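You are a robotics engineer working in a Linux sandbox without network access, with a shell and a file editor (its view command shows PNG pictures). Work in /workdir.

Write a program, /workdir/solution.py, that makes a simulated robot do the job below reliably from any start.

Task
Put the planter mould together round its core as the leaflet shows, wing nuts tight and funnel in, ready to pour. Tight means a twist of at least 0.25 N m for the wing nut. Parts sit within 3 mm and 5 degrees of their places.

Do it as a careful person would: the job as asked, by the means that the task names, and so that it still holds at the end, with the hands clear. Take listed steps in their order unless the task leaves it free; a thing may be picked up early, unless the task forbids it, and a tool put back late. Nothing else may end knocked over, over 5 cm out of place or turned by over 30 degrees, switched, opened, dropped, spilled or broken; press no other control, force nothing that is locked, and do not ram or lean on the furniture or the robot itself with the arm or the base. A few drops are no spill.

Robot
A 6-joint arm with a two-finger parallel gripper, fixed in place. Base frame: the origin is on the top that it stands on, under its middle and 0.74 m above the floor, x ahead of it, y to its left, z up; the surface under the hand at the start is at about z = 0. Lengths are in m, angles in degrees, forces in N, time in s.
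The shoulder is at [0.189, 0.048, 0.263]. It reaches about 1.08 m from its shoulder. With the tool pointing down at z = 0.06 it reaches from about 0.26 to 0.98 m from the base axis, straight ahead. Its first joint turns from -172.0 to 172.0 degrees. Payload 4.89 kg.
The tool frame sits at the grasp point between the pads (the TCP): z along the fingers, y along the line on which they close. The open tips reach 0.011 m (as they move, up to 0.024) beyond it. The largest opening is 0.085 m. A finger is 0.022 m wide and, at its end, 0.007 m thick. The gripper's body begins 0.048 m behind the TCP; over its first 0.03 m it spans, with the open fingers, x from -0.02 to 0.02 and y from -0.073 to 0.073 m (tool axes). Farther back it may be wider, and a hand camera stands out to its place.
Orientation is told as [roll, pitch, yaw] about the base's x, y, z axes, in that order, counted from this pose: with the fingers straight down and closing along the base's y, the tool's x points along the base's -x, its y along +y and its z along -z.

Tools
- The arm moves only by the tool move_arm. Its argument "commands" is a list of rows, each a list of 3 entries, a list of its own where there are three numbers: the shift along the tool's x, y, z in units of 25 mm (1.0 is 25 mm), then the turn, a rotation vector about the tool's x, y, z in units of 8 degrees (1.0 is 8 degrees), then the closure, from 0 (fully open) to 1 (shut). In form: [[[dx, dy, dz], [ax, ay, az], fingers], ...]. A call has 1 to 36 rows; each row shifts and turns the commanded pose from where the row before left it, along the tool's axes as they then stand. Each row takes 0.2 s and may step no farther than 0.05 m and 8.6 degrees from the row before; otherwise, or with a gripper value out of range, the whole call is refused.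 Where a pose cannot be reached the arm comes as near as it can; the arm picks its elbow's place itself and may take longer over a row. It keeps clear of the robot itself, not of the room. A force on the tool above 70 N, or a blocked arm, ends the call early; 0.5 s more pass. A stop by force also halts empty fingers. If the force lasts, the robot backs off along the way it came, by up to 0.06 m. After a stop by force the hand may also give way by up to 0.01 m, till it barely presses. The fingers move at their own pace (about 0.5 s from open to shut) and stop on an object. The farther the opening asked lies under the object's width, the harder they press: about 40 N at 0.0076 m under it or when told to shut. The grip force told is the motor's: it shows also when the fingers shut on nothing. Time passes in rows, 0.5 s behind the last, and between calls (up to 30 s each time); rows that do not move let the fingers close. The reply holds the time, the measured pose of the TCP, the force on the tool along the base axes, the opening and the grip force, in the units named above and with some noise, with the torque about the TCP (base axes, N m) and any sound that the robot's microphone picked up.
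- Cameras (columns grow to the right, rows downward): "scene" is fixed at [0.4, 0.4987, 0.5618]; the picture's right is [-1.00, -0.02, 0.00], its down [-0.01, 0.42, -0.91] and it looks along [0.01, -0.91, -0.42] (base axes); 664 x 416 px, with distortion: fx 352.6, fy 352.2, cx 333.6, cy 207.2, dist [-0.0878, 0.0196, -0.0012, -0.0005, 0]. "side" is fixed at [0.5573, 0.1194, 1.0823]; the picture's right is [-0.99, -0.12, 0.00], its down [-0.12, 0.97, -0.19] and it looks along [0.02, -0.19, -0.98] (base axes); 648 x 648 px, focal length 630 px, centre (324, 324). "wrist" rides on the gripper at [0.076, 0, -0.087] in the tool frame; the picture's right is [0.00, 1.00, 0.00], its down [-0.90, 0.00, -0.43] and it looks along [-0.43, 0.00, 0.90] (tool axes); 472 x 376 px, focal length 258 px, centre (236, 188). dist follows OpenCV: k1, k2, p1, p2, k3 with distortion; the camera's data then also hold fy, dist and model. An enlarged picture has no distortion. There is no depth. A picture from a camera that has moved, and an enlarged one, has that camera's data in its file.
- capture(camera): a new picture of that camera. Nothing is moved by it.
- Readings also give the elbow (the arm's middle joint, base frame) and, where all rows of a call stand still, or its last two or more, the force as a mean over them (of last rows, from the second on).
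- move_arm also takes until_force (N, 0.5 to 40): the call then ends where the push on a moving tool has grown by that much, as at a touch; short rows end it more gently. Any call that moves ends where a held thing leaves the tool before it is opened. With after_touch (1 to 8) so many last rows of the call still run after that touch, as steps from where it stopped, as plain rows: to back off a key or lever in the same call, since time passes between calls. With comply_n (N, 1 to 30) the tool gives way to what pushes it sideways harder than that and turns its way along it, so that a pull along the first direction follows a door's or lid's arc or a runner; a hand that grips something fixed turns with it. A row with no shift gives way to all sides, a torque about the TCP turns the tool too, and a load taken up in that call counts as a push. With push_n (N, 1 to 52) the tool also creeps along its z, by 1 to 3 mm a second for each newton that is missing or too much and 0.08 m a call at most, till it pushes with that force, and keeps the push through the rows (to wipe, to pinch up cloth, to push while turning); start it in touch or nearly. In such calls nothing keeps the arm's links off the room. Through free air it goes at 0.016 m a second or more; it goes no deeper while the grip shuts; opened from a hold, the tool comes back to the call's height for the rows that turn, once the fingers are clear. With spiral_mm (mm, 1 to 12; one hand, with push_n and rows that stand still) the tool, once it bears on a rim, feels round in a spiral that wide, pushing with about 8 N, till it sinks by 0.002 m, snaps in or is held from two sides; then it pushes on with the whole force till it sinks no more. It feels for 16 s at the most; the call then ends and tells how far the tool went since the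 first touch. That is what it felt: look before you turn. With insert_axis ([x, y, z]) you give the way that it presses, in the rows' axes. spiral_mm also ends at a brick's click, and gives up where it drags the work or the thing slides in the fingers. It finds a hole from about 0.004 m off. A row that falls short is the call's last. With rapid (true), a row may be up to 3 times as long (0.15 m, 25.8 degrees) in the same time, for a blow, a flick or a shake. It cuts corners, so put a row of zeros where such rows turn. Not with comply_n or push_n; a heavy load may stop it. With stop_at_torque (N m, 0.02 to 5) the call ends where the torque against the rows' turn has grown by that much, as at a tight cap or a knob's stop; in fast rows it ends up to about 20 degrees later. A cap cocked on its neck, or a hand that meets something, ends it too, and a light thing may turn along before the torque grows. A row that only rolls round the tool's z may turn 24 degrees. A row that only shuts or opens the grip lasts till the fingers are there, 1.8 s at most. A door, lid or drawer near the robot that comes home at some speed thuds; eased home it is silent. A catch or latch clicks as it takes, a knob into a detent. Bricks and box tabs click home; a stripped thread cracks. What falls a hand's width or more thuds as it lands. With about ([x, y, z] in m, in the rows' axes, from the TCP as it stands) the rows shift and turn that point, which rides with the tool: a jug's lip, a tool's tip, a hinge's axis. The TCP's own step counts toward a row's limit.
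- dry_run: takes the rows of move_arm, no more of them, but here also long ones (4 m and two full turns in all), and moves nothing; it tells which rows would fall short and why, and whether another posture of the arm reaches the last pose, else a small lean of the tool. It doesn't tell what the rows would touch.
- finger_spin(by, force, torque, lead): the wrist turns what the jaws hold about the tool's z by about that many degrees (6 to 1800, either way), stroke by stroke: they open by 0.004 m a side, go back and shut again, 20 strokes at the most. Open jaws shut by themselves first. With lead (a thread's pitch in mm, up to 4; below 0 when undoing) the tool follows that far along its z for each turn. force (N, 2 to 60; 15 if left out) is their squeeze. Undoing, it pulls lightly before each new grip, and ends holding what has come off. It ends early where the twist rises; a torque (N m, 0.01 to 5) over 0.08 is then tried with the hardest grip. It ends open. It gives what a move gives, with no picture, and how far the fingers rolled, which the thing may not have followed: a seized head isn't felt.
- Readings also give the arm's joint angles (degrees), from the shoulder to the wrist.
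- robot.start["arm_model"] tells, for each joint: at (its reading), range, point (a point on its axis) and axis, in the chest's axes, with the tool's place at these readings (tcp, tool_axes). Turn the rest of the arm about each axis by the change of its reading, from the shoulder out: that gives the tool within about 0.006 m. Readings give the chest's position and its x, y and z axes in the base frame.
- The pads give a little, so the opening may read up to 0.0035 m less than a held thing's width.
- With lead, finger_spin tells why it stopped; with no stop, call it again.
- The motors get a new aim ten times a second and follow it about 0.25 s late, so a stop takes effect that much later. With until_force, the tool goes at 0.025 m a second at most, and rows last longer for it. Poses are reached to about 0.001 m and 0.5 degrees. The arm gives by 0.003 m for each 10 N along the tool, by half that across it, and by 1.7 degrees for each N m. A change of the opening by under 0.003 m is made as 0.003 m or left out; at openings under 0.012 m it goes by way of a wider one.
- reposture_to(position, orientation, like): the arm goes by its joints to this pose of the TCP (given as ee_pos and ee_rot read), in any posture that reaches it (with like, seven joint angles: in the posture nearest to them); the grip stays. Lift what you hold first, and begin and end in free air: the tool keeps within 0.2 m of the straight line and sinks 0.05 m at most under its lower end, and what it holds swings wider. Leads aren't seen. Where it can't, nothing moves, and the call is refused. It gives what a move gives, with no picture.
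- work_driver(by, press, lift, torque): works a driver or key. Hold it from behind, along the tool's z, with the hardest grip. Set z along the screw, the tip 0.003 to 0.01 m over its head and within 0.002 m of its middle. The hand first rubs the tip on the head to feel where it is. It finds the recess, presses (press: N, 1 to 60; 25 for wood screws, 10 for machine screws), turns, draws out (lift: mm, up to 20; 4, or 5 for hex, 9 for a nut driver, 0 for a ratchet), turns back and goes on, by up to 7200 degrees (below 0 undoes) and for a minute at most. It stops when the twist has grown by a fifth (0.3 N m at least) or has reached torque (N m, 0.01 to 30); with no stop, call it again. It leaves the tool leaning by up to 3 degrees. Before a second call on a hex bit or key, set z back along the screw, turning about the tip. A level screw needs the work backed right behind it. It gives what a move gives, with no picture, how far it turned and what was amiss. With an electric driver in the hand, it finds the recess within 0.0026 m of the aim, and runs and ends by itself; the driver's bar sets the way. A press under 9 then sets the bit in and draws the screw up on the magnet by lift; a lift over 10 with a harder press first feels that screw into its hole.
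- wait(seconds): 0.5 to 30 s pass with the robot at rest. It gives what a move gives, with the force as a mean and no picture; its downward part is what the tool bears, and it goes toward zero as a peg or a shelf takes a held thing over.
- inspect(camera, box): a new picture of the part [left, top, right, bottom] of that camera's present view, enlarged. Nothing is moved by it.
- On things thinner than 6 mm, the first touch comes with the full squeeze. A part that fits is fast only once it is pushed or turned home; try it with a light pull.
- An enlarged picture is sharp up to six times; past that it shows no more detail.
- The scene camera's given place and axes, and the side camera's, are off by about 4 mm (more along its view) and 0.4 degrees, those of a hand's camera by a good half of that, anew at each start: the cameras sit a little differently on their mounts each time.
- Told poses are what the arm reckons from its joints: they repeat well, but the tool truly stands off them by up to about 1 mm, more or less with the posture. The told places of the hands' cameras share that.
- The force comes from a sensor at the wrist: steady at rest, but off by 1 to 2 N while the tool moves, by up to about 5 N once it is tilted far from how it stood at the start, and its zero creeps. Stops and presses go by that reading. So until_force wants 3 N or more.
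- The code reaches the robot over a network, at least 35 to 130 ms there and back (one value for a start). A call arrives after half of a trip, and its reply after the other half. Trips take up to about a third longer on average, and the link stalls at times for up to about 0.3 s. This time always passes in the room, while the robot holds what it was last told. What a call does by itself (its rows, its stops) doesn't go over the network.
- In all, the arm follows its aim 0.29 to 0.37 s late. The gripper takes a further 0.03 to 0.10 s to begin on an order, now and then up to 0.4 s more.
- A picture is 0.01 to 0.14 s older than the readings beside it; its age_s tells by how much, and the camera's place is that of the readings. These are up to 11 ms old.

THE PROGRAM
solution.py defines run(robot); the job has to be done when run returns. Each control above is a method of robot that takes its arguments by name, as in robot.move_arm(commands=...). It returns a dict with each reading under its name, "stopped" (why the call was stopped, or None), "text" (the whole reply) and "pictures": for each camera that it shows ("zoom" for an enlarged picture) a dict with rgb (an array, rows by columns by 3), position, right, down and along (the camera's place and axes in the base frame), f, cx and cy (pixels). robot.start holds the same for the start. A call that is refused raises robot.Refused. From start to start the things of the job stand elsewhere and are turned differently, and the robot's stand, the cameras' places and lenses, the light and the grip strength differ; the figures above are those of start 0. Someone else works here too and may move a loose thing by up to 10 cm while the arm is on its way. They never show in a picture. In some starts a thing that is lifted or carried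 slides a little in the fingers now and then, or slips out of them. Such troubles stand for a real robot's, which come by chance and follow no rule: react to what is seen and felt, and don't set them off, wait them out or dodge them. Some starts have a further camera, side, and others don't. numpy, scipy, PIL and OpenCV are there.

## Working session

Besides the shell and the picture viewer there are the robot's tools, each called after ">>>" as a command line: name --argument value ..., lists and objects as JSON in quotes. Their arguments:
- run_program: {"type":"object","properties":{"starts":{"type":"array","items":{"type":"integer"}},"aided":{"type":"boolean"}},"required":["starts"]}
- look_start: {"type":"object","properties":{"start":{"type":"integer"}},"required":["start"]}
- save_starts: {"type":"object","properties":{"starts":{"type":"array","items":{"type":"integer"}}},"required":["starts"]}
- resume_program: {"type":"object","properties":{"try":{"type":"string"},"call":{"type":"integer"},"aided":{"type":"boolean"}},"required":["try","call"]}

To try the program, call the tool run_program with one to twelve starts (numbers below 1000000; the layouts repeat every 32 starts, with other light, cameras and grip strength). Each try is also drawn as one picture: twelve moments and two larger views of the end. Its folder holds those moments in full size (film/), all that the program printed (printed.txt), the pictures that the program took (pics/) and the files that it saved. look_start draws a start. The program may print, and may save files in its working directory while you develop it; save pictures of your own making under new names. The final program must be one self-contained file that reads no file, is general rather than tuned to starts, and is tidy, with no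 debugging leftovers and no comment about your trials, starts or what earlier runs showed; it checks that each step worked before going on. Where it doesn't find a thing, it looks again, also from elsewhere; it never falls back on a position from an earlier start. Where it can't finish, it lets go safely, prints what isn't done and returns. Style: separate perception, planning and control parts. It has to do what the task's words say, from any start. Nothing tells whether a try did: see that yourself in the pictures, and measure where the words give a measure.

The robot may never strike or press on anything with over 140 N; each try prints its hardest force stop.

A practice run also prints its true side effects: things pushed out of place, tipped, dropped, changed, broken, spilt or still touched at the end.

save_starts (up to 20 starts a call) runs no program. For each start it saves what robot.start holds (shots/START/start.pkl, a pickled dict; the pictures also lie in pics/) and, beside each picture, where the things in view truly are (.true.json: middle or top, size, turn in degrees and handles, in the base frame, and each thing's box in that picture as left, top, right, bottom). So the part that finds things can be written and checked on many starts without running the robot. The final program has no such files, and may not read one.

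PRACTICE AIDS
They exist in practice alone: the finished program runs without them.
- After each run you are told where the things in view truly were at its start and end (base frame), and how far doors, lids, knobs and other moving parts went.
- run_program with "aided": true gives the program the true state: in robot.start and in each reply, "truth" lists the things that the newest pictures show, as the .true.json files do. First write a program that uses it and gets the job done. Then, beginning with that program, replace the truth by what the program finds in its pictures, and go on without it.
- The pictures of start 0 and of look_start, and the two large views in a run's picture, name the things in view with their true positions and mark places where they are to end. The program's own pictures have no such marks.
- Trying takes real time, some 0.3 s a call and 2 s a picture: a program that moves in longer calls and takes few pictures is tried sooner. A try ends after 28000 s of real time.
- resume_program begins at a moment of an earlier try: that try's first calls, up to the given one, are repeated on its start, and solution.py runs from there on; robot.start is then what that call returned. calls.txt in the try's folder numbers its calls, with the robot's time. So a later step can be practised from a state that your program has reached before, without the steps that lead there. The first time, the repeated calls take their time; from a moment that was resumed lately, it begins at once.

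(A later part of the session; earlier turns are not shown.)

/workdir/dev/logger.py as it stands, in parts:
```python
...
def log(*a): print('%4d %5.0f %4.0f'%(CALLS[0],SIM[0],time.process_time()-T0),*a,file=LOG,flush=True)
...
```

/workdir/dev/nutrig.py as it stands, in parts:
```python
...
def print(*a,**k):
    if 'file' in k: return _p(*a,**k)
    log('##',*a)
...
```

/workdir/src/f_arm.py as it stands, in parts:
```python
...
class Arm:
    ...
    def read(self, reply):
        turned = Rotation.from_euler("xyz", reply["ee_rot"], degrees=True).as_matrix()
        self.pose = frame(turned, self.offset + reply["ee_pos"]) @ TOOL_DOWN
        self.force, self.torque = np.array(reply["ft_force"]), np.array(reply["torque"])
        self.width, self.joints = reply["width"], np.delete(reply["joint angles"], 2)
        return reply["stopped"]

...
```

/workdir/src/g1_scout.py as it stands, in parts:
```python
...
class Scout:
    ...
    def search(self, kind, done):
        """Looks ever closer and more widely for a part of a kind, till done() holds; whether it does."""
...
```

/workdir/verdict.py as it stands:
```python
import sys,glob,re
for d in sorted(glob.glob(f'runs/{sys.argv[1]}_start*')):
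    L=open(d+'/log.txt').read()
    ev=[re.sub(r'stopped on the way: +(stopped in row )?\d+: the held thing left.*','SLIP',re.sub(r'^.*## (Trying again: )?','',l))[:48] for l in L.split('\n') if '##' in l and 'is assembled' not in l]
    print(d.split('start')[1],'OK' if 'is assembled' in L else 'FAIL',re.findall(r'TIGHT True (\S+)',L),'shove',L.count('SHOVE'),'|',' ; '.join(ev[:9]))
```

>>> run_program --starts '[1152,1153,1154,1155,1156,1161,1162,1164,1165,1167,1168,1169]'

```text
start 1152: the program ran to its end; ended at 856 s after 542 calls; force stops 0; side effects: none; picture: runs/039_start1152/film.png
truly, at the start (base frame, m): clamping plate middle [0.614, -0.204, 0.066], turned 82.0 degrees; foot piece middle [0.791, -0.193, 0.017], turned -179.0 degrees; core middle [0.866, -0.092, 0.03], turned -7.0 degrees; side piece middle [0.342, -0.252, 0.033], turned 16.0 degrees; side piece middle [0.211, -0.025, 0.033], turned 162.0 degrees; side piece middle [0.448, -0.378, 0.033], turned 126.0 degrees; side piece middle [0.426, 0.017, 0.033], turned 2.0 degrees; collar middle [0.789, -0.344, 0.017], turned -177.0 degrees; clamp bar middle [0.218, -0.342, 0.007], turned 57.0 degrees; sprue funnel middle [0.911, -0.227, 0.024], turned 151.0 degrees; wing nut middle [0.484, -0.116, 0.008], turned -96.0 degrees; wing nut middle [0.429, -0.289, 0.008], turned -22.0 degrees
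truly, at the end (base frame, m): clamping plate middle [0.613, -0.203, 0.066], turned 82.0 degrees; foot piece middle [0.613, -0.203, 0.034], turned 172.0 degrees; core middle [0.612, -0.203, 0.069], turned -47.0 degrees; side piece middle [0.632, -0.228, 0.058], turned -98.0 degrees; side piece middle [0.638, -0.183, 0.058], turned -7.0 degrees; side piece middle [0.592, -0.176, 0.058], turned 83.0 degrees; side piece middle [0.587, -0.222, 0.058], turned 172.0 degrees; collar middle [0.613, -0.203, 0.09], turned 175.0 degrees; clamp bar middle [0.613, -0.204, 0.115], turned 82.0 degrees; sprue funnel middle [0.612, -0.203, 0.132], turned 98.0 degrees; wing nut middle [0.603, -0.283, 0.133], turned 101.0 degrees; wing nut middle [0.624, -0.124, 0.133], turned 18.0 degrees
A wing nut is down and tight at 0.66 N m.
A wing nut is down and tight at 0.70 N m.
The mould is assembled, the wing nuts are tight and the funnel is in.

start 1153: the program ran to its end; ended at 899 s after 542 calls; force stops 0; side effects: none; picture: runs/039_start1153/film.png
truly, at the start (base frame, m): clamping plate middle [0.476, -0.236, 0.066], turned -120.0 degrees; foot piece middle [0.309, -0.039, 0.017], turned -30.0 degrees; core middle [0.328, 0.212, 0.03], turned -27.0 degrees; side piece middle [0.524, -0.454, 0.033], turned 57.0 degrees; side piece middle [0.873, -0.441, 0.033], turned -158.0 degrees; side piece middle [0.619, -0.402, 0.033], turned 164.0 degrees; side piece middle [0.847, -0.225, 0.033], turned -11.0 degrees; collar middle [0.478, 0.052, 0.017], turned -65.0 degrees; clamp bar middle [0.72, -0.237, 0.007], turned 141.0 degrees; sprue funnel middle [0.437, 0.247, 0.024], turned 99.0 degrees; wing nut middle [0.711, -0.342, 0.008], turned 169.0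 degrees; wing nut middle [0.747, -0.46, 0.008], turned 102.0 degrees
truly, at the end (base frame, m): clamping plate middle [0.476, -0.235, 0.066], turned -120.0 degrees; foot piece middle [0.476, -0.235, 0.034], turned -120.0 degrees; core middle [0.476, -0.236, 0.069], turned -89.0 degrees; side piece middle [0.444, -0.243, 0.058], turned 150.0 degrees; side piece middle [0.508, -0.228, 0.058], turned -30.0 degrees; side piece middle [0.469, -0.204, 0.058], turned 60.0 degrees; side piece middle [0.484, -0.268, 0.058], turned -120.0 degrees; collar middle [0.476, -0.236, 0.09], turned -96.0 degrees; clamp bar middle [0.476, -0.236, 0.115], turned 60.0 degrees; sprue funnel middle [0.476, -0.236, 0.132], turned 24.0 degrees; wing nut middle [0.436, -0.304, 0.133], turned 117.0 degrees; wing nut middle [0.516, -0.166, 0.133], turned -114.0 degrees
Trying again: the foot piece lies otherwise than planned for.
Trying again: the fingers did not close on the wing nut as planned.
A wing nut is down and tight at 0.57 N m.
A wing nut is down and tight at 0.55 N m.
The mould is assembled, the wing nuts are tight and the funnel is in.

start 1154: the program ran to its end; ended at 898 s after 589 calls; force stops 0; side effects: none; picture: runs/039_start1154/film.png
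truly, at the start (base frame, m): clamping plate middle [0.131, -0.567, 0.066], turned -169.0 degrees; foot piece middle [0.214, -0.33, 0.017], turned 105.0 degrees; core middle [0.442, -0.267, 0.03], turned -112.0 degrees; side piece middle [0.462, -0.834, 0.033], turned 164.0 degrees; side piece middle [0.393, -0.763, 0.033], turned -4.0 degrees; side piece middle [0.249, -0.715, 0.033], turned -122.0 degrees; side piece middle [0.038, -0.748, 0.033], turned 155.0 degrees; collar middle [0.343, -0.318, 0.017], turned -84.0 degrees; clamp bar middle [0.392, -0.602, 0.007], turned -96.0 degrees; sprue funnel middle [0.462, -0.12, 0.024], turned -66.0 degrees; wing nut middle [0.395, -0.444, 0.008], turned -116.0 degrees; wing nut middle [0.326, -0.485, 0.008], turned 144.0 degrees; leaflet middle [0.575, -0.547, 0.133], turned -91.0 degrees; funnel rest middle [0.36, -0.215, 0.012], turned -90.0 degrees
truly, at the end (base frame, m): clamping plate middle [0.131, -0.567, 0.066], turned -169.0 degrees; foot piece middle [0.132, -0.566, 0.034], turned 101.0 degrees; core middle [0.131, -0.567, 0.069], turned -162.0 degrees; side piece middle [0.159, -0.586, 0.058], turned -79.0 degrees; side piece middle [0.113, -0.594, 0.058], turned -170.0 degrees; side piece middle [0.15, -0.54, 0.058], turned 11.0 degrees; side piece middle [0.105, -0.548, 0.058], turned 100.0 degrees; collar middle [0.131, -0.567, 0.09], turned -75.0 degrees; clamp bar middle [0.131, -0.567, 0.115], turned -169.0 degrees; sprue funnel middle [0.131, -0.568, 0.132], turned -100.0 degrees; wing nut middle [0.21, -0.552, 0.133], turned 127.0 degrees; wing nut middle [0.052, -0.581, 0.133], turned 118.0 degrees; funnel rest middle [0.36, -0.215, 0.012], turned -90.0 degrees
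Trying again: stopped on the way: stopped in row 2: the held thing left the tool; the commanded pose is now the measured one.
Trying again: stopped on the way: stopped in row 1: the held thing left the tool; the commanded pose is now the measured one.
A wing nut is down and tight at 0.73 N m.
A wing nut is down and tight at 0.62 N m.
The mould is assembled, the wing nuts are tight and the funnel is in.

start 1155: the program ran to its end; ended at 896 s after 533 calls; force stops 0; side effects: none; picture: runs/039_start1155/film.png
truly, at the start (base frame, m): clamping plate middle [0.452, -0.27, 0.066], turned 56.0 degrees; foot piece middle [0.324, -0.145, 0.017], turned -53.0 degrees; core middle [0.315, 0.143, 0.03], turned 139.0 degrees; side piece middle [0.753, -0.328, 0.033], turned -15.0 degrees; side piece middle [0.629, -0.537, 0.033], turned 81.0 degrees; side piece middle [0.67, -0.385, 0.033], turned 36.0 degrees; side piece middle [0.922, -0.341, 0.033], turned 163.0 degrees; collar middle [0.408, -0.042, 0.017], turned -118.0 degrees; clamp bar middle [0.612, -0.16, 0.007], turned -28.0 degrees; sprue funnel middle [0.465, 0.128, 0.024], turned 174.0 degrees; wing nut middle [0.649, -0.62, 0.008], turned 85.0 degrees; wing nut middle [0.845, -0.439, 0.008], turned 87.0 degrees; leaflet middle [0.772, -0.025, 0.133], turned -41.0 degrees; funnel rest middle [0.371, 0.067, 0.012], turned -45.0 degrees
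truly, at the end (base frame, m): clamping plate middle [0.451, -0.269, 0.066], turned 56.0 degrees; foot piece middle [0.451, -0.269, 0.034], turned -35.0 degrees; core middle [0.451, -0.269, 0.069], turned 76.0 degrees; side piece middle [0.419, -0.276, 0.058], turned 146.0 degrees; side piece middle [0.457, -0.302, 0.058], turned -125.0 degrees; side piece middle [0.445, -0.237, 0.058], turned 56.0 degrees; side piece middle [0.483, -0.264, 0.058], turned -34.0 degrees; collar middle [0.452, -0.269, 0.09], turned -152.0 degrees; clamp bar middle [0.451, -0.27, 0.115], turned -124.0 degrees; sprue funnel middle [0.451, -0.269, 0.132], turned 126.0 degrees; wing nut middle [0.406, -0.335, 0.133], turned -168.0 degrees; wing nut middle [0.496, -0.203, 0.133], turned -114.0 degrees; funnel rest middle [0.371, 0.067, 0.012], turned -45.0 degrees
A wing nut is down and tight at 0.46 N m.
A wing nut is down and tight at 0.68 N m.
Trying again: the funnel slipped out of the fingers.
The mould is assembled, the wing nuts are tight and the funnel is in.

start 1156: the program ran to its end; ended at 1011 s after 571 calls; force stops 0; side effects: none; picture: runs/039_start1156/film.png
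truly, at the start (base frame, m): clamping plate middle [0.173, -0.533, 0.066], turned -12.0 degrees; foot piece middle [0.168, -0.322, 0.017], turned -91.0 degrees; core middle [0.168, -0.21, 0.03], turned 82.0 degrees; side piece middle [0.077, -0.864, 0.033], turned -103.0 degrees; side piece middle [0.246, -0.801, 0.033], turned 126.0 degrees; side piece middle [0.358, -0.702, 0.033], turned 45.0 degrees; side piece middle [0.431, -0.86, 0.033], turned 136.0 degrees; collar middle [0.352, -0.35, 0.017], turned -126.0 degrees; clamp bar middle [0.407, -0.553, 0.007], turned -88.0 degrees; sprue funnel middle [0.527, -0.199, 0.024], turned -30.0 degrees; wing nut middle [0.428, -0.777, 0.008], turned -51.0 degrees; wing nut middle [0.026, -0.698, 0.008], turned 129.0 degrees; funnel rest middle [0.36, -0.215, 0.012], turned -90.0 degrees; leaflet middle [0.583, -0.527, 0.133], turned -90.0 degrees
truly, at the end (base frame, m): clamping plate middle [0.173, -0.533, 0.066], turned -12.0 degrees; foot piece middle [0.173, -0.534, 0.034], turned -102.0 degrees; core middle [0.173, -0.534, 0.069], turned 86.0 degrees; side piece middle [0.146, -0.552, 0.058], turned 169.0 degrees; side piece middle [0.201, -0.516, 0.058], turned -12.0 degrees; side piece middle [0.155, -0.507, 0.058], turned 78.0 degrees; side piece middle [0.191, -0.562, 0.058], turned -101.0 degrees; collar middle [0.173, -0.535, 0.09], turned -140.0 degrees; clamp bar middle [0.173, -0.533, 0.115], turned 168.0 degrees; sprue funnel middle [0.173, -0.534, 0.132], turned -88.0 degrees; wing nut middle [0.251, -0.549, 0.133], turned 120.0 degrees; wing nut middle [0.095, -0.517, 0.133], turned 107.0 degrees; leaflet middle [0.583, -0.527, 0.133], turned -90.0 degrees
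Trying again: stopped on the way: stopped in row 2: the held thing left the tool; the commanded pose is now the measured one.
Trying again: the side piece is not where it was seen.
A wing nut is down and tight at 0.49 N m.
A wing nut is down and tight at 0.66 N m.
The mould is assembled, the wing nuts are tight and the funnel is in.

start 1161: the program ran to its end; ended at 866 s after 536 calls; force stops 0; side effects: none; picture: runs/039_start1161/film.png
truly, at the start (base frame, m): clamping plate middle [0.536, -0.125, 0.066], turned -101.0 degrees; foot piece middle [0.755, -0.078, 0.017], turned -139.0 degrees; core middle [0.949, -0.424, 0.03], turned 106.0 degrees; side piece middle [0.389, 0.029, 0.033], turned -111.0 degrees; side piece middle [0.289, -0.112, 0.033], turned 52.0 degrees; side piece middle [0.356, -0.238, 0.033], turned 90.0 degrees; side piece middle [0.288, -0.233, 0.033], turned 68.0 degrees; collar middle [0.758, -0.334, 0.017], turned -65.0 degrees; clamp bar middle [0.566, -0.357, 0.007], turned 13.0 degrees; sprue funnel middle [0.961, -0.174, 0.024], turned 119.0 degrees; wing nut middle [0.133, -0.307, 0.008], turned -158.0 degrees; wing nut middle [0.19, -0.247, 0.008], turned 25.0 degrees; leaflet middle [0.593, -0.536, 0.133], turned 180.0 degrees; plaster planter middle [0.13, -0.55, 0.026], turned 180.0 degrees; plaster planter middle [0.04, -0.55, 0.026], turned -165.0 degrees
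truly, at the end (base frame, m): clamping plate middle [0.535, -0.125, 0.066], turned -101.0 degrees; foot piece middle [0.536, -0.125, 0.034], turned 169.0 degrees; core middle [0.536, -0.125, 0.069], turned -177.0 degrees; side piece middle [0.509, -0.143, 0.058], turned 168.0 degrees; side piece middle [0.553, -0.153, 0.058], turned -101.0 degrees; side piece middle [0.518, -0.098, 0.058], turned 79.0 degrees; side piece middle [0.563, -0.107, 0.058], turned -11.0 degrees; collar middle [0.536, -0.125, 0.09], turned -77.0 degrees; clamp bar middle [0.535, -0.125, 0.115], turned 79.0 degrees; sprue funnel middle [0.535, -0.125, 0.132], turned 108.0 degrees; wing nut middle [0.551, -0.046, 0.133], turned -89.0 degrees; wing nut middle [0.52, -0.203, 0.133], turned 119.0 degrees
Trying again: the side piece is not where it was seen.
A wing nut is down and tight at 0.55 N m.
A wing nut is down and tight at 0.52 N m.
The mould is assembled, the wing nuts are tight and the funnel is in.

start 1162: the program ran to its end; ended at 862 s after 517 calls; force stops 0; side effects: none; picture: runs/039_start1162/film.png
truly, at the start (base frame, m): clamping plate middle [0.356, -0.338, 0.066], turned -132.0 degrees; foot piece middle [0.245, -0.202, 0.017], turned -49.0 degrees; core middle [0.184, -0.093, 0.03], turned 105.0 degrees; side piece middle [0.744, -0.576, 0.033], turned -90.0 degrees; side piece middle [0.428, -0.472, 0.033], turned 122.0 degrees; side piece middle [0.524, -0.421, 0.033], turned 45.0 degrees; side piece middle [0.692, -0.502, 0.033], turned 86.0 degrees; collar middle [0.394, -0.053, 0.017], turned -33.0 degrees; clamp bar middle [0.563, -0.197, 0.007], turned -60.0 degrees; sprue funnel middle [0.388, 0.103, 0.024], turned -83.0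 degrees; wing nut middle [0.859, -0.378, 0.008], turned 151.0 degrees; wing nut middle [0.652, -0.4, 0.008], turned -86.0 degrees; leaflet middle [0.672, -0.065, 0.133], turned -47.0 degrees
truly, at the end (base frame, m): clamping plate middle [0.355, -0.337, 0.066], turned -132.0 degrees; foot piece middle [0.355, -0.337, 0.034], turned -132.0 degrees; core middle [0.355, -0.338, 0.069], turned 91.0 degrees; side piece middle [0.388, -0.337, 0.058], turned -42.0 degrees; side piece middle [0.355, -0.305, 0.058], turned 48.0 degrees; side piece middle [0.323, -0.338, 0.058], turned 137.0 degrees; side piece middle [0.357, -0.371, 0.058], turned -132.0 degrees; collar middle [0.356, -0.338, 0.09], turned -90.0 degrees; clamp bar middle [0.356, -0.337, 0.115], turned -132.0 degrees; sprue funnel middle [0.355, -0.337, 0.132], turned -140.0 degrees; wing nut middle [0.409, -0.277, 0.133], turned -91.0 degrees; wing nut middle [0.301, -0.396, 0.133], turned 150.0 degrees; funnel rest middle [0.301, -0.004, 0.012], turned -45.0 degrees
A wing nut is down and tight at 0.50 N m.
A wing nut is down and tight at 0.47 N m.
The mould is assembled, the wing nuts are tight and the funnel is in.

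start 1164: the program ran to its end; ended at 902 s after 536 calls; force stops 0; side effects: none; picture: runs/039_start1164/film.png
truly, at the start (base frame, m): clamping plate middle [0.119, -0.576, 0.066], turned 105.0 degrees; foot piece middle [0.151, -0.361, 0.017], turned -88.0 degrees; core middle [0.166, -0.142, 0.03], turned 128.0 degrees; side piece middle [0.157, -0.768, 0.033], turned 13.0 degrees; side piece middle [0.28, -0.779, 0.033], turned 128.0 degrees; side piece middle [0.399, -0.84, 0.033], turned 132.0 degrees; side piece middle [0.057, -0.787, 0.033], turned -96.0 degrees; collar middle [0.283, -0.316, 0.017], turned -97.0 degrees; clamp bar middle [0.308, -0.549, 0.007], turned -100.0 degrees; sprue funnel middle [0.384, -0.136, 0.024], turned -31.0 degrees; wing nut middle [0.268, -0.701, 0.008], turned -102.0 degrees; wing nut middle [0.115, -0.854, 0.008], turned 170.0 degrees
truly, at the end (base frame, m): clamping plate middle [0.119, -0.576, 0.066], turned 105.0 degrees; foot piece middle [0.119, -0.576, 0.034], turned -75.0 degrees; core middle [0.119, -0.577, 0.069], turned 143.0 degrees; side piece middle [0.09, -0.56, 0.058], turned 105.0 degrees; side piece middle [0.147, -0.594, 0.058], turned -75.0 degrees; side piece middle [0.135, -0.549, 0.058], turned 15.0 degrees; side piece middle [0.102, -0.605, 0.058], turned -165.0 degrees; collar middle [0.119, -0.577, 0.09], turned -96.0 degrees; clamp bar middle [0.12, -0.577, 0.115], turned -75.0 degrees; sprue funnel middle [0.119, -0.577, 0.132], turned -90.0 degrees; wing nut middle [0.139, -0.653, 0.133], turned 88.0 degrees; wing nut middle [0.098, -0.499, 0.133], turned 84.0 degrees; leaflet middle [0.529, -0.551, 0.133], turned -86.0 degrees
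Trying again: the side piece slipped out of the fingers.
A wing nut is down and tight at 0.55 N m.
A wing nut is down and tight at 0.68 N m.
The mould is assembled, the wing nuts are tight and the funnel is in.

start 1165: the program ran to its end; ended at 882 s after 576 calls; force stops 0; side effects: none; picture: runs/039_start1165/film.png
truly, at the start (base frame, m): clamping plate middle [0.471, -0.34, 0.066], turned -88.0 degrees; foot piece middle [0.403, -0.094, 0.017], turned -64.0 degrees; core middle [0.234, -0.037, 0.03], turned 138.0 degrees; side piece middle [0.678, -0.545, 0.033], turned 126.0 degrees; side piece middle [0.527, -0.54, 0.033], turned 33.0 degrees; side piece middle [0.724, -0.386, 0.033], turned 87.0 degrees; side piece middle [0.766, -0.222, 0.033], turned 14.0 degrees; collar middle [0.521, -0.001, 0.017], turned -132.0 degrees; clamp bar middle [0.618, -0.159, 0.007], turned -51.0 degrees; sprue funnel middle [0.481, 0.122, 0.024], turned 112.0 degrees; wing nut middle [0.688, -0.283, 0.008], turned 12.0 degrees; wing nut middle [0.938, -0.393, 0.008], turned -89.0 degrees
truly, at the end (base frame, m): clamping plate middle [0.47, -0.339, 0.066], turned -88.0 degrees; foot piece middle [0.471, -0.339, 0.034], turned -88.0 degrees; core middle [0.47, -0.34, 0.069], turned 121.0 degrees; side piece middle [0.494, -0.362, 0.058], turned -88.0 degrees; side piece middle [0.447, -0.316, 0.058], turned 92.0 degrees; side piece middle [0.448, -0.363, 0.058], turned -178.0 degrees; side piece middle [0.493, -0.316, 0.058], turned 2.0 degrees; collar middle [0.47, -0.339, 0.09], turned 140.0 degrees; clamp bar middle [0.471, -0.339, 0.115], turned -88.0 degrees; sprue funnel middle [0.471, -0.34, 0.132], turned 99.0 degrees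; wing nut middle [0.473, -0.419, 0.133], turned 105.0 degrees; wing nut middle [0.467, -0.259, 0.133], turned -105.0 degrees
Trying again: stopped on the way: stopped in row 4: the held thing left the tool; the commanded pose is now the measured one.
Trying again: the fingers did not close on the core as planned.
Trying again: the collar slipped out of the fingers.
Trying again: the wing nut slipped out of the fingers.
A wing nut is down and tight at 0.62 N m.
Trying again: the wing nut slipped out of the fingers.
A wing nut is down and tight at 0.59 N m.
The mould is assembled, the wing nuts are tight and the funnel is in.

start 1167: the program ran to its end; ended at 1071 s after 647 calls; force stops 0; side effects: none; picture: runs/039_start1167/film.png
truly, at the start (base frame, m): clamping plate middle [0.534, -0.201, 0.066], turned -179.0 degrees; foot piece middle [0.781, -0.104, 0.017], turned -19.0 degrees; core middle [0.831, -0.444, 0.03], turned 116.0 degrees; side piece middle [0.316, -0.137, 0.033], turned 116.0 degrees; side piece middle [0.261, -0.222, 0.033], turned 144.0 degrees; side piece middle [0.285, -0.322, 0.033], turned -165.0 degrees; side piece middle [0.36, -0.359, 0.033], turned -115.0 degrees; collar middle [0.73, -0.278, 0.017], turned 172.0 degrees; clamp bar middle [0.558, -0.319, 0.007], turned -179.0 degrees; sprue funnel middle [0.984, -0.207, 0.024], turned 69.0 degrees; wing nut middle [0.438, -0.064, 0.008], turned -22.0 degrees; wing nut middle [0.202, -0.43, 0.008], turned 99.0 degrees; plaster planter middle [0.13, -0.55, 0.026], turned 180.0 degrees; plaster planter middle [0.04, -0.55, 0.026], turned -165.0 degrees; leaflet middle [0.521, -0.528, 0.133], turned -176.0 degrees
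truly, at the end (base frame, m): clamping plate middle [0.534, -0.2, 0.066], turned -179.0 degrees; foot piece middle [0.534, -0.2, 0.034], turned -89.0 degrees; core middle [0.534, -0.2, 0.069], turned 53.0 degrees; side piece middle [0.511, -0.176, 0.058], turned 90.0 degrees; side piece middle [0.557, -0.176, 0.058], turned 0.0 degrees; side piece middle [0.557, -0.223, 0.058], turned -90.0 degrees; side piece middle [0.511, -0.223, 0.058], turned -179.0 degrees; collar middle [0.534, -0.199, 0.09], turned 80.0 degrees; clamp bar middle [0.533, -0.2, 0.115], turned -179.0 degrees; sprue funnel middle [0.534, -0.2, 0.132], turned 54.0 degrees; wing nut middle [0.454, -0.201, 0.133], turned 117.0 degrees; wing nut middle [0.614, -0.199, 0.133], turned 133.0 degrees
Trying again: the side piece slipped out of the fingers.
Trying again: stopped on the way: stopped in row 22: the held thing left the tool; the commanded pose is now the measured one.
Trying again: the fingers did not close on the collar as planned.
Trying again: the clamp bar has slid too far in the fingers.
A wing nut is down and tight at 0.56 N m.
A wing nut is down and tight at 0.63 N m.
The mould is assembled, the wing nuts are tight and the funnel is in.

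start 1168: the program ran to its end; ended at 926 s after 570 calls; force stops 0; side effects: none; picture: runs/039_start1168/film.png
truly, at the start (base frame, m): clamping plate middle [0.294, 0.592, 0.067], turned -102.0 degrees; foot piece middle [0.072, 0.358, 0.017], turned -92.0 degrees; core middle [0.304, 0.39, 0.03], turned 80.0 degrees; side piece middle [-0.024, 0.885, 0.033], turned -101.0 degrees; side piece middle [0.042, 0.697, 0.033], turned 18.0 degrees; side piece middle [0.079, 0.79, 0.033], turned -5.0 degrees; side piece middle [0.066, 0.888, 0.033], turned -143.0 degrees; collar middle [-0.02, 0.225, 0.017], turned 13.0 degrees; clamp bar middle [0.095, 0.543, 0.007], turned -108.0 degrees; sprue funnel middle [0.193, 0.36, 0.024], turned 50.0 degrees; wing nut middle [0.218, 0.939, 0.008], turned 57.0 degrees; wing nut middle [0.407, 0.869, 0.008], turned 47.0 degrees; leaflet middle [-0.133, 0.526, 0.133], turned 88.0 degrees; funnel rest middle [0.09, 0.215, 0.012], turned 90.0 degrees
truly, at the end (base frame, m): clamping plate middle [0.296, 0.595, 0.067], turned -100.0 degrees; foot piece middle [0.297, 0.595, 0.034], turned -100.0 degrees; core middle [0.297, 0.595, 0.069], turned 96.0 degrees; side piece middle [0.324, 0.614, 0.058], turned -10.0 degrees; side piece middle [0.278, 0.623, 0.058], turned 81.0 degrees; side piece middle [0.27, 0.576, 0.058], turned 170.0 degrees; side piece middle [0.316, 0.568, 0.058], turned -100.0 degrees; collar middle [0.298, 0.595, 0.09], turned -28.0 degrees; clamp bar middle [0.297, 0.595, 0.115], turned -100.0 degrees; sprue funnel middle [0.296, 0.595, 0.132], turned 84.0 degrees; wing nut middle [0.31, 0.674, 0.133], turned 78.0 degrees; wing nut middle [0.282, 0.517, 0.133], turned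 -146.0 degrees
Trying again: the side piece is not where it was seen.
A wing nut is down and tight at 0.58 N m.
Trying again: the wing nut is not on its stud.
A wing nut is down and tight at 0.61 N m.
The mould is assembled, the wing nuts are tight and the funnel is in.

start 1169: the program ran to its end; ended at 1017 s after 606 calls; force stops 0; side effects: none; picture: runs/039_start1169/film.png
truly, at the start (base frame, m): clamping plate middle [0.555, -0.234, 0.066], turned -173.0 degrees; foot piece middle [0.783, -0.082, 0.017], turned -177.0 degrees; core middle [0.74, -0.219, 0.03], turned 50.0 degrees; side piece middle [0.287, -0.253, 0.033], turned 143.0 degrees; side piece middle [0.351, -0.365, 0.033], turned -50.0 degrees; side piece middle [0.19, -0.197, 0.033], turned -160.0 degrees; side piece middle [0.161, -0.385, 0.033], turned -78.0 degrees; collar middle [0.775, -0.322, 0.017], turned -161.0 degrees; clamp bar middle [0.544, -0.367, 0.007], turned -7.0 degrees; sprue funnel middle [0.838, -0.198, 0.024], turned -44.0 degrees; wing nut middle [0.513, -0.089, 0.008], turned 163.0 degrees; wing nut middle [0.379, -0.027, 0.008], turned -74.0 degrees; leaflet middle [0.488, -0.523, 0.133], turned -179.0 degrees; plaster planter middle [0.13, -0.55, 0.026], turned 180.0 degrees; plaster planter middle [0.04, -0.55, 0.026], turned -165.0 degrees
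truly, at the end (base frame, m): clamping plate middle [0.554, -0.234, 0.066], turned -173.0 degrees; foot piece middle [0.554, -0.234, 0.034], turned -173.0 degrees; core middle [0.555, -0.234, 0.069], turned 70.0 degrees; side piece middle [0.58, -0.255, 0.058], turned -83.0 degrees; side piece middle [0.534, -0.259, 0.058], turned -173.0 degrees; side piece middle [0.574, -0.208, 0.058], turned 7.0 degrees; side piece middle [0.529, -0.214, 0.058], turned 97.0 degrees; collar middle [0.554, -0.234, 0.09], turned -153.0 degrees; clamp bar middle [0.554, -0.234, 0.115], turned 7.0 degrees; sprue funnel middle [0.555, -0.234, 0.132], turned -67.0 degrees; wing nut middle [0.634, -0.225, 0.133], turned 123.0 degrees; wing nut middle [0.475, -0.244, 0.133], turned -170.0 degrees
Trying again: stopped on the way: stopped in row 7: the held thing left the tool; the commanded pose is now the measured one.
A wing nut is down and tight at 0.69 N m.
Trying again: the wing nut lies otherwise than planned for.
Trying again: stopped on the way: stopped in row 9: the held thing left the tool; the commanded pose is now the measured one.
Trying again: the hand met something on its way to the wing nut.
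A wing nut is down and tight at 0.56 N m.
The mould is assembled, the wing nuts are tight and the funnel is in.
```

```bash
cd /workdir && python3 verdict.py 039 2>&1 | cut -c1-200; ALL=2 python3 t_nutstat.py 039 2>&1 | cut -c1-200; grep -n -B22 -A8 "not on its stud" runs/039_start1168/log.txt | cut -c1-200
```

```text
1152 OK ['0.66', '0.70'] shove 0 | A wing nut is down and tight at 0.66 N m. ; A wing nut is down and tight at 0.70 N m.
1153 OK ['0.57', '0.55'] shove 0 | the foot piece lies otherwise than planned for. ; the fingers did not close on the wing nut as pla ; A wing nut is down and tight at 0.57 N m. ; A wing nut is down a
1154 OK ['0.73', '0.62'] shove 0 | SLIP ; SLIP ; A wing nut is down and tight at 0.73 N m. ; A wing nut is down and tight at 0.62 N m.
1155 OK ['0.46', '0.68'] shove 0 | A wing nut is down and tight at 0.46 N m. ; A wing nut is down and tight at 0.68 N m. ; the funnel slipped out of the fingers.
1156 OK ['0.49', '0.66'] shove 0 | SLIP ; the side piece is not where it was seen. ; A wing nut is down and tight at 0.49 N m. ; A wing nut is down and tight at 0.66 N m.
1161 OK ['0.55', '0.52'] shove 0 | the side piece is not where it was seen. ; A wing nut is down and tight at 0.55 N m. ; A wing nut is down and tight at 0.52 N m.
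1162 OK ['0.50', '0.47'] shove 0 | A wing nut is down and tight at 0.50 N m. ; A wing nut is down and tight at 0.47 N m.
1164 OK ['0.55', '0.68'] shove 0 | the side piece slipped out of the fingers. ; A wing nut is down and tight at 0.55 N m. ; A wing nut is down and tight at 0.68 N m.
1165 OK ['0.62', '0.59'] shove 0 | SLIP ; the fingers did not close on the core as planned ; the collar slipped out of the fingers. ; the wing nut slipped out of the fingers. ; A wing nut is down and 
1167 OK ['0.56', '0.63'] shove 0 | the side piece slipped out of the fingers. ; SLIP ; the fingers did not close on the collar as plann ; the clamp bar has slid too far in the fingers. ; A wing nut is
1168 OK ['0.58', '0.61'] shove 0 | the side piece is not where it was seen. ; A wing nut is down and tight at 0.58 N m. ; the wing nut is not on its stud. ; A wing nut is down and tight at 0.61 N m.
1169 OK ['0.69', '0.56'] shove 0 | SLIP ; A wing nut is down and tight at 0.69 N m. ; the wing nut lies otherwise than planned for. ; SLIP ; the hand met something on its way to the wing nu ; A wing n
variant  level: {'ok': 17, ' the wing nut slipped out of t': 1, ' stopped on the way: stopped i': 1}
   rolled, tilt 0 7 {}
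   rolled, tilt 7 17 {' the fingers did not close on ': 1, 'ok': 1, ' the wing nut slipped out of t': 1}
   rolled, tilt 17 90 {'ok': 5, ' the wing nut is not on its st': 1, ' the hand met something on its': 1}
roll  0 039_1164 tilt  0 slant  97 w 42.2 spin -0 depth [5.7 5.8 6.  5.5]  low1.0 ok 
roll  1 039_1155 tilt  2 slant  95 w 42.0 spin -1 depth [4.7 6.3 4.5 6.9]  low2.2 ok 
roll  0 039_1169 tilt  2 slant  99 w 0.0    stopped on the way: stopped i 
roll  0 039_1161 tilt  6 slant 102 w 41.9 spin  0 depth [4.2 5.7 4.2 5.4]  low2.0 ok 
roll  1 039_1167 tilt  6 slant  91 w 42.2 spin  0 depth [5.6 5.8 5.4 6. ]  low2.3 ok 
roll  4 039_1155 tilt  6 slant  91 w 42.0 spin  2 depth [6.  5.4 5.8 5.3]  low2.9 ok 
roll  1 039_1156 tilt  6 slant  90 w 42.0 spin -0 depth [4.3 6.1 4.4 6.4]  low1.9 ok 
roll  0 039_1164 tilt  8 slant  89 w 42.2 spin  0 depth [5.2 3.2 5.  3.4]  low1.4 ok 
roll  0 039_1153 tilt  8 slant  89 w 42.0 spin -0 depth [5.1 3.9 5.2 4.2]  low1.1 ok 
roll  0 039_1162 tilt  8 slant  89 w 42.0 spin  0 depth [5.8 5.1 5.8 5.4]  low3.0 ok 
roll  1 039_1162 tilt  8 slant  88 w 42.0 spin  0 depth [4.6 4.  4.5 4.1]  low4.1 low4.5 low3.4 ok 
roll 15 039_1165 tilt  8 slant  89 w 42.0 spin -14 depth [-0.   0.3  6.4  5. ]   the wing nut slipped out of t 
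roll 15 039_1154 tilt  8 slant  89 w 41.5 spin 14 depth [6.3 5.1 0.4 0.8]  low2.6 ok 
roll 17 039_1153 tilt  8 slant  89 w 29.2    the fingers did not close on  
roll  0 039_1168 tilt 10 slant  87 w 42.1 spin  0 depth [5.9 2.4 5.8 2.4]  low1.5 ok 
roll  1 039_1161 tilt 12 slant  84 w 41.9 spin -0 depth [6.  2.3 6.1 2. ]  low2.3 ok 
roll  1 039_1165 tilt 16 slant  81 w 4.8    the wing nut slipped out of t 
roll 16 039_1165 tilt 18 slant  79 w 41.6 spin 16 depth [-1.7 -1.   9.5  2.1]  low1.5 ok 
roll  1 039_1167 tilt 20 slant  78 w 42.2 spin -0 depth [4.8 1.3 5.  1.1]  low1.4 ok 
roll  0 039_1154 tilt 20 slant  77 w 42.2 spin -0 depth [4.  1.2 4.2 1.2]  low1.1 ok 
roll 15 039_1156 tilt 20 slant  77 w 41.7 spin -15 depth [-0.2  0.2  8.4  3.3]  low3.0 ok 
roll 14 039_1168 tilt 20 slant  77 w 41.8 spin -14 depth [-0.6 -1.   9.2  2.3]  low3.8 low3.3  the wing nut is not on its st 
roll  0 039_1169 tilt 20 slant  77 w 42.2 spin -0 depth [3.  3.4 3.3 3.6]  low1.1 ok 
roll  0 039_1152 tilt 22 slant  75 w 42.0 spin  0 depth [3.1 1.7 2.7 2. ]  low3.6 low3.1 ok 
roll 14 039_1153 tilt 24 slant  73 w 41.6 spin 15 depth [ 8.5  2.4 -1.5 -1.5]  low1.4 ok 
roll  0 039_1152 tilt 24 slant  73 w 42.0 spin -1 depth [2.8 1.3 3.2 1.5]  low2.8 ok 
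roll 16 039_1169 tilt 28 slant  67 w     the hand met something on its 
roll 14 039_1168 tilt 30 slant  67 w 41.8 spin -14 depth [-1.7 -1.1  7.5  3.7]  low2.3 ok 
roll 18 039_1169 tilt 48 slant  48 w 41.4 spin 19 depth [-4.1 -2.7  5.2  7.4]  low0.9 ok 
355- 388   614   65    mv 1  z24.6 off [ 0.2  1.3 -0.7 -0.2 -0.1  0. ] F [0.5 0.8 0.5] Tz 0.02 w56.2 q6 -80 
356- 389   616   65    mv 1  z25.0 off [ 0.2  1.  -0.3  0.1  0.2  0.1] F [0.5 0.8 0.6] Tz 0.02 w41.8 q6 -80 
357- 390   617   65    mv 1  z25.0 off [-0.   0.8 -0.3  0.1  0.2  0.1] F [0.3 0.6 0. ] Tz 0.02 w41.8 q6 -80 
358- 394   628   65   fit o115 held wing 0.75/0.75  [ 0.8  0.7 -0.1  0.5 -0.2  0.1]
359- 395   628   66   fit o116 locate_mould plat 0.75/0.77  [ 0.8 -0.2 -0.6  0.   0.   0.1]
360- 396   630   66    mv 1  z154.6 off [-0.   0.   0.2  0.1  0.1  0.3] F [1.3 2.1 1.2] Tz 0.35 w41.8 q6 16 
361- 397   631   66    mv 1  z154.5 off [ 0.8 -0.2  0.6  0.2  0.2  0.1] F [1.2 2.  1.1] Tz 0.33 w41.8 q6 16 
362- 398   632   66    mv 1  z154.5 off [ 0.  -0.1  0.9 -0.1 -0.   0.3] F [1.5 2.  1. ] Tz 0.32 w41.8 q6 17 
363- 399   634   66    mv 6 {'until_force': 8} z145.1 off [ 1.2 -0.2  0.2  0.1  0.2 -0. ] F [0.9 2.4 2. ] Tz 0.37 w41.8 q6 16 STOP stopped in row 6: the force on the tool changed by as much a
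364- 399   634   66   lowered 8 [ 0.9  0.1  3.8  0.1  0.1 -0.3]
365- 401   636   66    mv 1  z153.8 off [ 0.1 -0.6 -0.4  0.1  0.1  0.2] F [1.4 2.  0.8] Tz 0.34 w41.8 q6 16 
366- 402   636   66   fit o117 held wing 0.77/0.75  [-0.1  0.  -0.1  0.   0.2  0. ]
367- 403   636   66   fit o118 locate_mould plat 0.72/0.73  [-0.4  0.2 -0.5  0.   0.  -0. ]
368- 404   637   66    mv 1  z154.9 off [ 0.1 -0.4 -0.   0.2 -0.4  0.4] F [1.4 2.3 1.1] Tz 0.36 w41.8 q6 17 
369- 405   638   66    mv 1  z153.5 off [ 0.  -0.2 -0.3  0.2 -0.1 -0. ] F [1.2 1.9 0.9] Tz 0.33 w41.8 q6 17 
370- 406   639   66    mv 1  z153.4 off [-0.1  0.  -0.7 -0.1 -0.1  0.1] F [0.8 2.8 1.3] Tz 0.44 w41.8 q6 17 
371- 407   641   66    mv 6 {'until_force': 8} z144.2 off [-0.5 -0.4  1.   0.3  0.   0.2] F [-1.   1.7  5.6] Tz 0.38 w41.8 q6 16 
372- 407   641   66   lowered 8 [-0.4 -0.3  3.3  0.4  0.2  0.1]
373- 408   642   66    mv 1  z144.1 off [-0.5 -0.3  0.9  0.3  0.   0.2] F [1.2 1.9 1.6] Tz 0.33 w56.5 q6 16  heard: thud
374- 412   650   67   fit o119 locate_mould plat 0.85/0.83  [-0.2 -0.1  0.1  0.   0.   0. ]
375- 415   654   67   fit o120 locate_mould plat 0.81/0.82  [-0.1  0.   0.2  0.   0.  -0.1]
376- 418   661   68   fit o121 locate_mould plat 0.84/0.84  [ 0.4 -0.1  0.   0.   0.  -0. ]
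377: 419   661   68 ## Trying again: the wing nut is not on its stud.
378- 419   661   68 == ADVANCE wing nut rss 228
379- 420   664   68  see [312. 669. 140.] 0.33 True tilt 0
380- 422   664   68   rec - 0.00 none at [185. 369.] 
381- 423   664   69   rec - 0.00 none at [565. 450.] 
382- 423   664   69  observed o122 eye [231. 676. 456.]  foreign 386 | funn@193,359,25 y0 r0
383- 423   664   69  stray_at wing nut [255. 686.  40.] 
384- 424   667   69  see [255. 686.  40.] 0.222588049937965 True tilt 0
385- 426   669   70    mv 1  z198.7 off [ 0.1 -0.4 -0.7  0.  -0.1  0.4] F [ 0.2  0.1 -0.6] Tz -0.02 w53.6 q6 92 
```

View /workdir/runs/039_start1168/film.png

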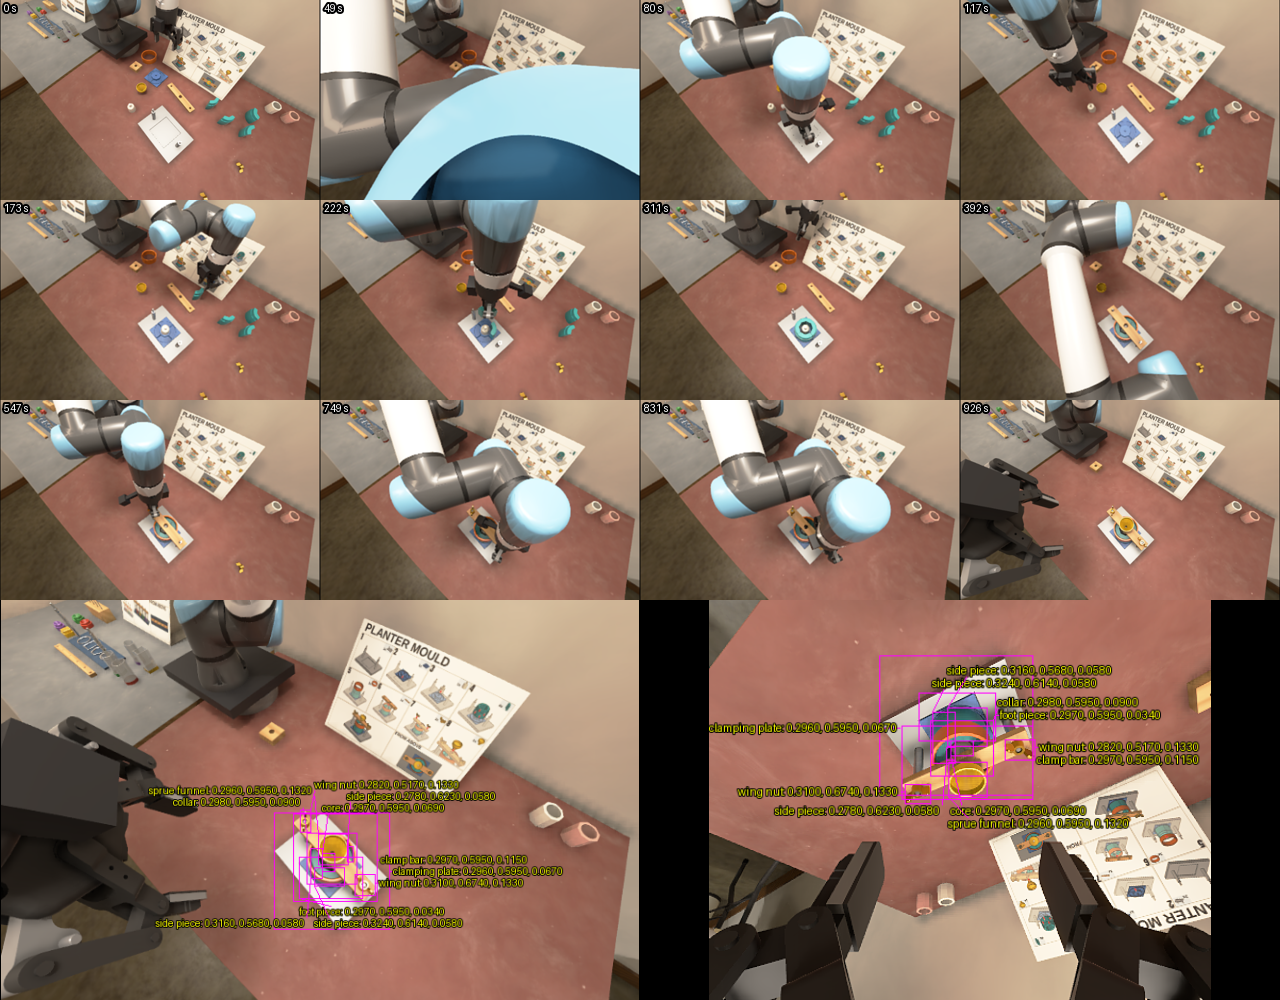

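```bash
cd /workdir && python3 - <<'EOF'
import glob,re
for f in sorted(glob.glob('runs/03[89]_*/log.txt')):
    L=open(f).read().split('\n'); last=''
    for i,l in enumerate(L):
        if 'held' in l and 'fit' in l: last=l
        if 'lowered' in l and 'wing' in last:
            z=float(l.split('[')[1].split()[2])
            if z>3.0: print(f[5:-8], l.strip()[:60], '|', re.search(r'F \[.*?\]',L[i-2])[0] if 'F [' in L[i-2] else '', re.search(r'F \[.*?\]',L[i-1])[0], 'STOP' in L[i-1])
EOF
sed -n 395,410p runs/039_start1168/calls.txt | cut -c1-150
```

```text
038_start1125 288   455   69   lowered 8 [-0.5 -0.6  4.2  0.2 -0.1 -0.1] | F [ 1.3 -2.1 -0.3] F [ 1.7 -2.7  1.7] True
038_start1126 453   727  125   lowered 8 [ 0.6  0.5  4.  -0.4 -0.   0.1] | F [ 2.3  3.2 -2.2] F [ 2.1  3.2 -5.2] True
038_start1127 283   448   68   lowered 8 [ 0.2  0.6  3.1  0.1 -0.3 -0.4] | F [ 0.9 -0.8  0.7] F [ 4.  -1.3  7.6] False
038_start1127 291   456   69   lowered 8 [ 0.4 -0.6  3.8 -0.  -0.6 -0.2] | F [ 0.3 -0.8  0.9] F [ 0.9 -0.8  8.3] False
038_start1143 279   456   61   lowered 8 [ 0.4  0.4  3.7 -0.  -0.4  0.1] | F [-0.2 -1.1  1.6] F [-1.  -1.8  7. ] False
038_start1143 287   464   61   lowered 8 [-0.3 -0.8  3.7  0.2 -0.1 -0.3] | F [-0.7 -1.1  1.3] F [-0.6 -1.4  8.1] False
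038_start1143 295   472   62   lowered 8 [ 0.1 -0.3  3.6  0.1 -0.3 -0. ] | F [ 0.  -0.9  1.3] F [-0.8 -2.3  8.4] False
038_start1143 452   796   81   lowered 8 [-0.4  0.4  3.1 -0.  -0.1 -0. ] | F [-0.3 -0.5  2.5] F [ 0.8 -1.9  8. ] False
038_start1147 296   458   67   lowered 8 [ 0.3 -0.4  3.7  0.2 -0.1  0. ] | F [ 5.3  1.2 -3.8] F [ 4.8  1.  -1.7] True
038_start1147 304   466   68   lowered 8 [ 0.3 -0.1  3.4  0.3 -0.3  0.6] | F [ 4.9  1.3 -2.4] F [ 5.1  0.8 -1.4] True
038_start1147 311   473   68   lowered 8 [ 0.1  0.6  3.6 -0.2 -0.   0. ] | F [ 4.7  2.  -3.2] F [5.5 1.3 4.1] False
038_start1147 346   535   74   lowered 8 [-0.4 -0.1  4.1 -0.1 -0.  -0.2] | F [ 3.9  1.2 -3.2] F [ 3.7  1.8 -1.9] True
038_start1150 425   732   75   lowered 8 [-0.2 -0.2  3.9  0.1 -0.2  0.2] | F [-0.1 -3.3 -1.3] F [-0.2 -4.  -1.1] True
038_start1150 433   740   76   lowered 8 [-0.4  0.2  4.2 -0.1 -0.   0.1] | F [ 0.  -3.3 -1.5] F [-0.2 -3.6 -0.6] True
039_start1152 416   647   65   lowered 8 [-0.3 -0.7  3.6 -0.3 -0.3 -0.2] | F [ 0.5 -4.9 -3.3] F [ 1.8 -5.9  1.6] False
039_start1152 424   654   66   lowered 8 [-0.4 -0.5  3.1 -0.1  0.2 -0.4] | F [ 0.1 -4.5 -3.2] F [ 0.1 -5.   2.3] False
039_start1162 388   645   78   lowered 8 [ 0.4  0.4  4.1 -0.3  0.3  0.2] | F [-0.8 -1.6 -1.1] F [-1.1 -1.5  0.4] True
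039_start1162 396   653   79   lowered 8 [ 0.2  0.9  4.5  0.1 -0.1 -0. ] | F [-0.9 -1.6 -1.3] F [-0.7 -1.7  1. ] True
039_start1162 404   660   79   lowered 8 [-0.9  0.4  3.4  0.2  0.5 -0. ] | F [-1.  -1.9 -0.7] F [-3.5 -1.9  6.3] False
039_start1168 399   634   66   lowered 8 [ 0.9  0.1  3.8  0.1  0.1 -0.3] | F [1.5 2.  1. ] F [0.9 2.4 2. ] True
039_start1168 407   641   66   lowered 8 [-0.4 -0.3  3.3  0.4  0.2  0.1] | F [0.8 2.8 1.3] F [-1.   1.7  5.6] False
395 628.5 s capture
396 629.8 s move_arm
397 630.7 s move_arm
398 631.6 s move_arm
399 633.8 s move_arm
400 634.8 s move_arm
401 635.8 s move_arm
402 635.9 s inspect
403 636.1 s capture
404 637.2 s move_arm
405 638.1 s move_arm
406 639.0 s move_arm
407 640.9 s move_arm
408 642.4 s move_arm
409 644.1 s move_arm
410 645.4 s move_arm
```

```bash
cd /workdir && cat > dev/spiral_test.py <<'EOF'
import numpy as np
from scipy.spatial.transform import Rotation
def run(robot):
    r = robot.start
    R = Rotation.from_euler("xyz", r["ee_rot"], degrees=True).as_matrix() @ np.diag([-1., 1, -1])
    down = (R.T @ [0, 0, -1.]).tolist()
    p0 = np.array(r["ee_pos"]); t0 = r["time_s"]
    q = robot.move_arm(commands=[[[0,0,0],[0,0,0],1]]*2, push_n=4, spiral_mm=2, insert_axis=down)
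    print('moved', ((np.array(q["ee_pos"])-p0)*1e3).round(1), 'dt', q["time_s"]-t0, q["stopped"], q["ft_force"], q["width"])
    print(q["text"][:700])
    q = robot.move_arm(commands=[[[0,0,0],[0,0,0],1-0.056/0.085]])
    q = robot.move_arm(commands=[[[0,0,-0.45],[0,0,0],1-0.056/0.085]]*5)
    print([l for l in q["text"].split('\n') if 'heard' in l or 'sound' in l])
EOF
cp dev/spiral_test.py solution.py
```

```text
(no output)
```

>>> resume_program --try "039_start1168" --call 399

```text
start 1168: the program ran to its end; ended at 640 s after 3 calls; force stops 0; side effects: none; picture: runs/040_start1168/film.png
truly, at the start (base frame, m): clamping plate middle [0.294, 0.592, 0.067], turned -102.0 degrees; foot piece middle [0.072, 0.358, 0.017], turned -92.0 degrees; core middle [0.304, 0.39, 0.03], turned 80.0 degrees; side piece middle [-0.024, 0.885, 0.033], turned -101.0 degrees; side piece middle [0.042, 0.697, 0.033], turned 18.0 degrees; side piece middle [0.079, 0.79, 0.033], turned -5.0 degrees; side piece middle [0.066, 0.888, 0.033], turned -143.0 degrees; collar middle [-0.02, 0.225, 0.017], turned 13.0 degrees; clamp bar middle [0.095, 0.543, 0.007], turned -108.0 degrees; sprue funnel middle [0.193, 0.36, 0.024], turned 50.0 degrees; wing nut middle [0.218, 0.939, 0.008], turned 57.0 degrees; wing nut middle [0.407, 0.869, 0.008], turned 47.0 degrees; leaflet middle [-0.133, 0.526, 0.133], turned 88.0 degrees; funnel rest middle [0.09, 0.215, 0.012], turned 90.0 degrees
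truly, at the end (base frame, m): clamping plate middle [0.293, 0.592, 0.067], turned -102.0 degrees; foot piece middle [0.293, 0.592, 0.034], turned -102.0 degrees; core middle [0.293, 0.592, 0.069], turned 94.0 degrees; side piece middle [0.321, 0.61, 0.058], turned -12.0 degrees; side piece middle [0.275, 0.62, 0.058], turned 79.0 degrees; side piece middle [0.266, 0.574, 0.058], turned 168.0 degrees; side piece middle [0.311, 0.565, 0.058], turned -102.0 degrees; collar middle [0.294, 0.592, 0.09], turned -30.0 degrees; clamp bar middle [0.293, 0.592, 0.115], turned -102.0 degrees; sprue funnel middle [0.193, 0.36, 0.024], turned 50.0 degrees; wing nut middle [0.31, 0.67, 0.141], turned -175.0 degrees; wing nut middle [0.276, 0.514, 0.133], turned -149.0 degrees
moved [-0.2 -0.5 -4.5] dt 3.5 stopped in row 2: the held thing left the tool; the commanded pose is now the measured one [-0.3, -7.8, 1.3] 0.0176
time_s: 637.3
ee_pos: [0.3298, 0.6651, 0.1407]
ee_rot: [4.9, 76.7, -8.9]
ft_force: [-0.3, -7.8, 1.3]
mean force: [0.5, 3.02, 4.22]
torque: [-0.36, -0.07, 0.57]
width: 0.0176
grip_force: 24.6
joint angles: [40.9, 63.7, 0.0, 50.8, 46.7, 37.4, 16.8]
elbow: [0.3439, 0.2551, 0.452]
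joints allow a turn about the tool's z of: [150.0, -190.0]
the tool went since the first touch: [0.0001, -0.0004, -0.0044]
chest position: [0.0002, -0.0, 0.263]
chest axes: [[1.0, 0.0, 0.0], [0.0, 1.0, 0.0], [0.0, 0.0, 1.0]]
stopped in row 2: the held thing left the tool; the commanded pose is now the measured one
[]
```

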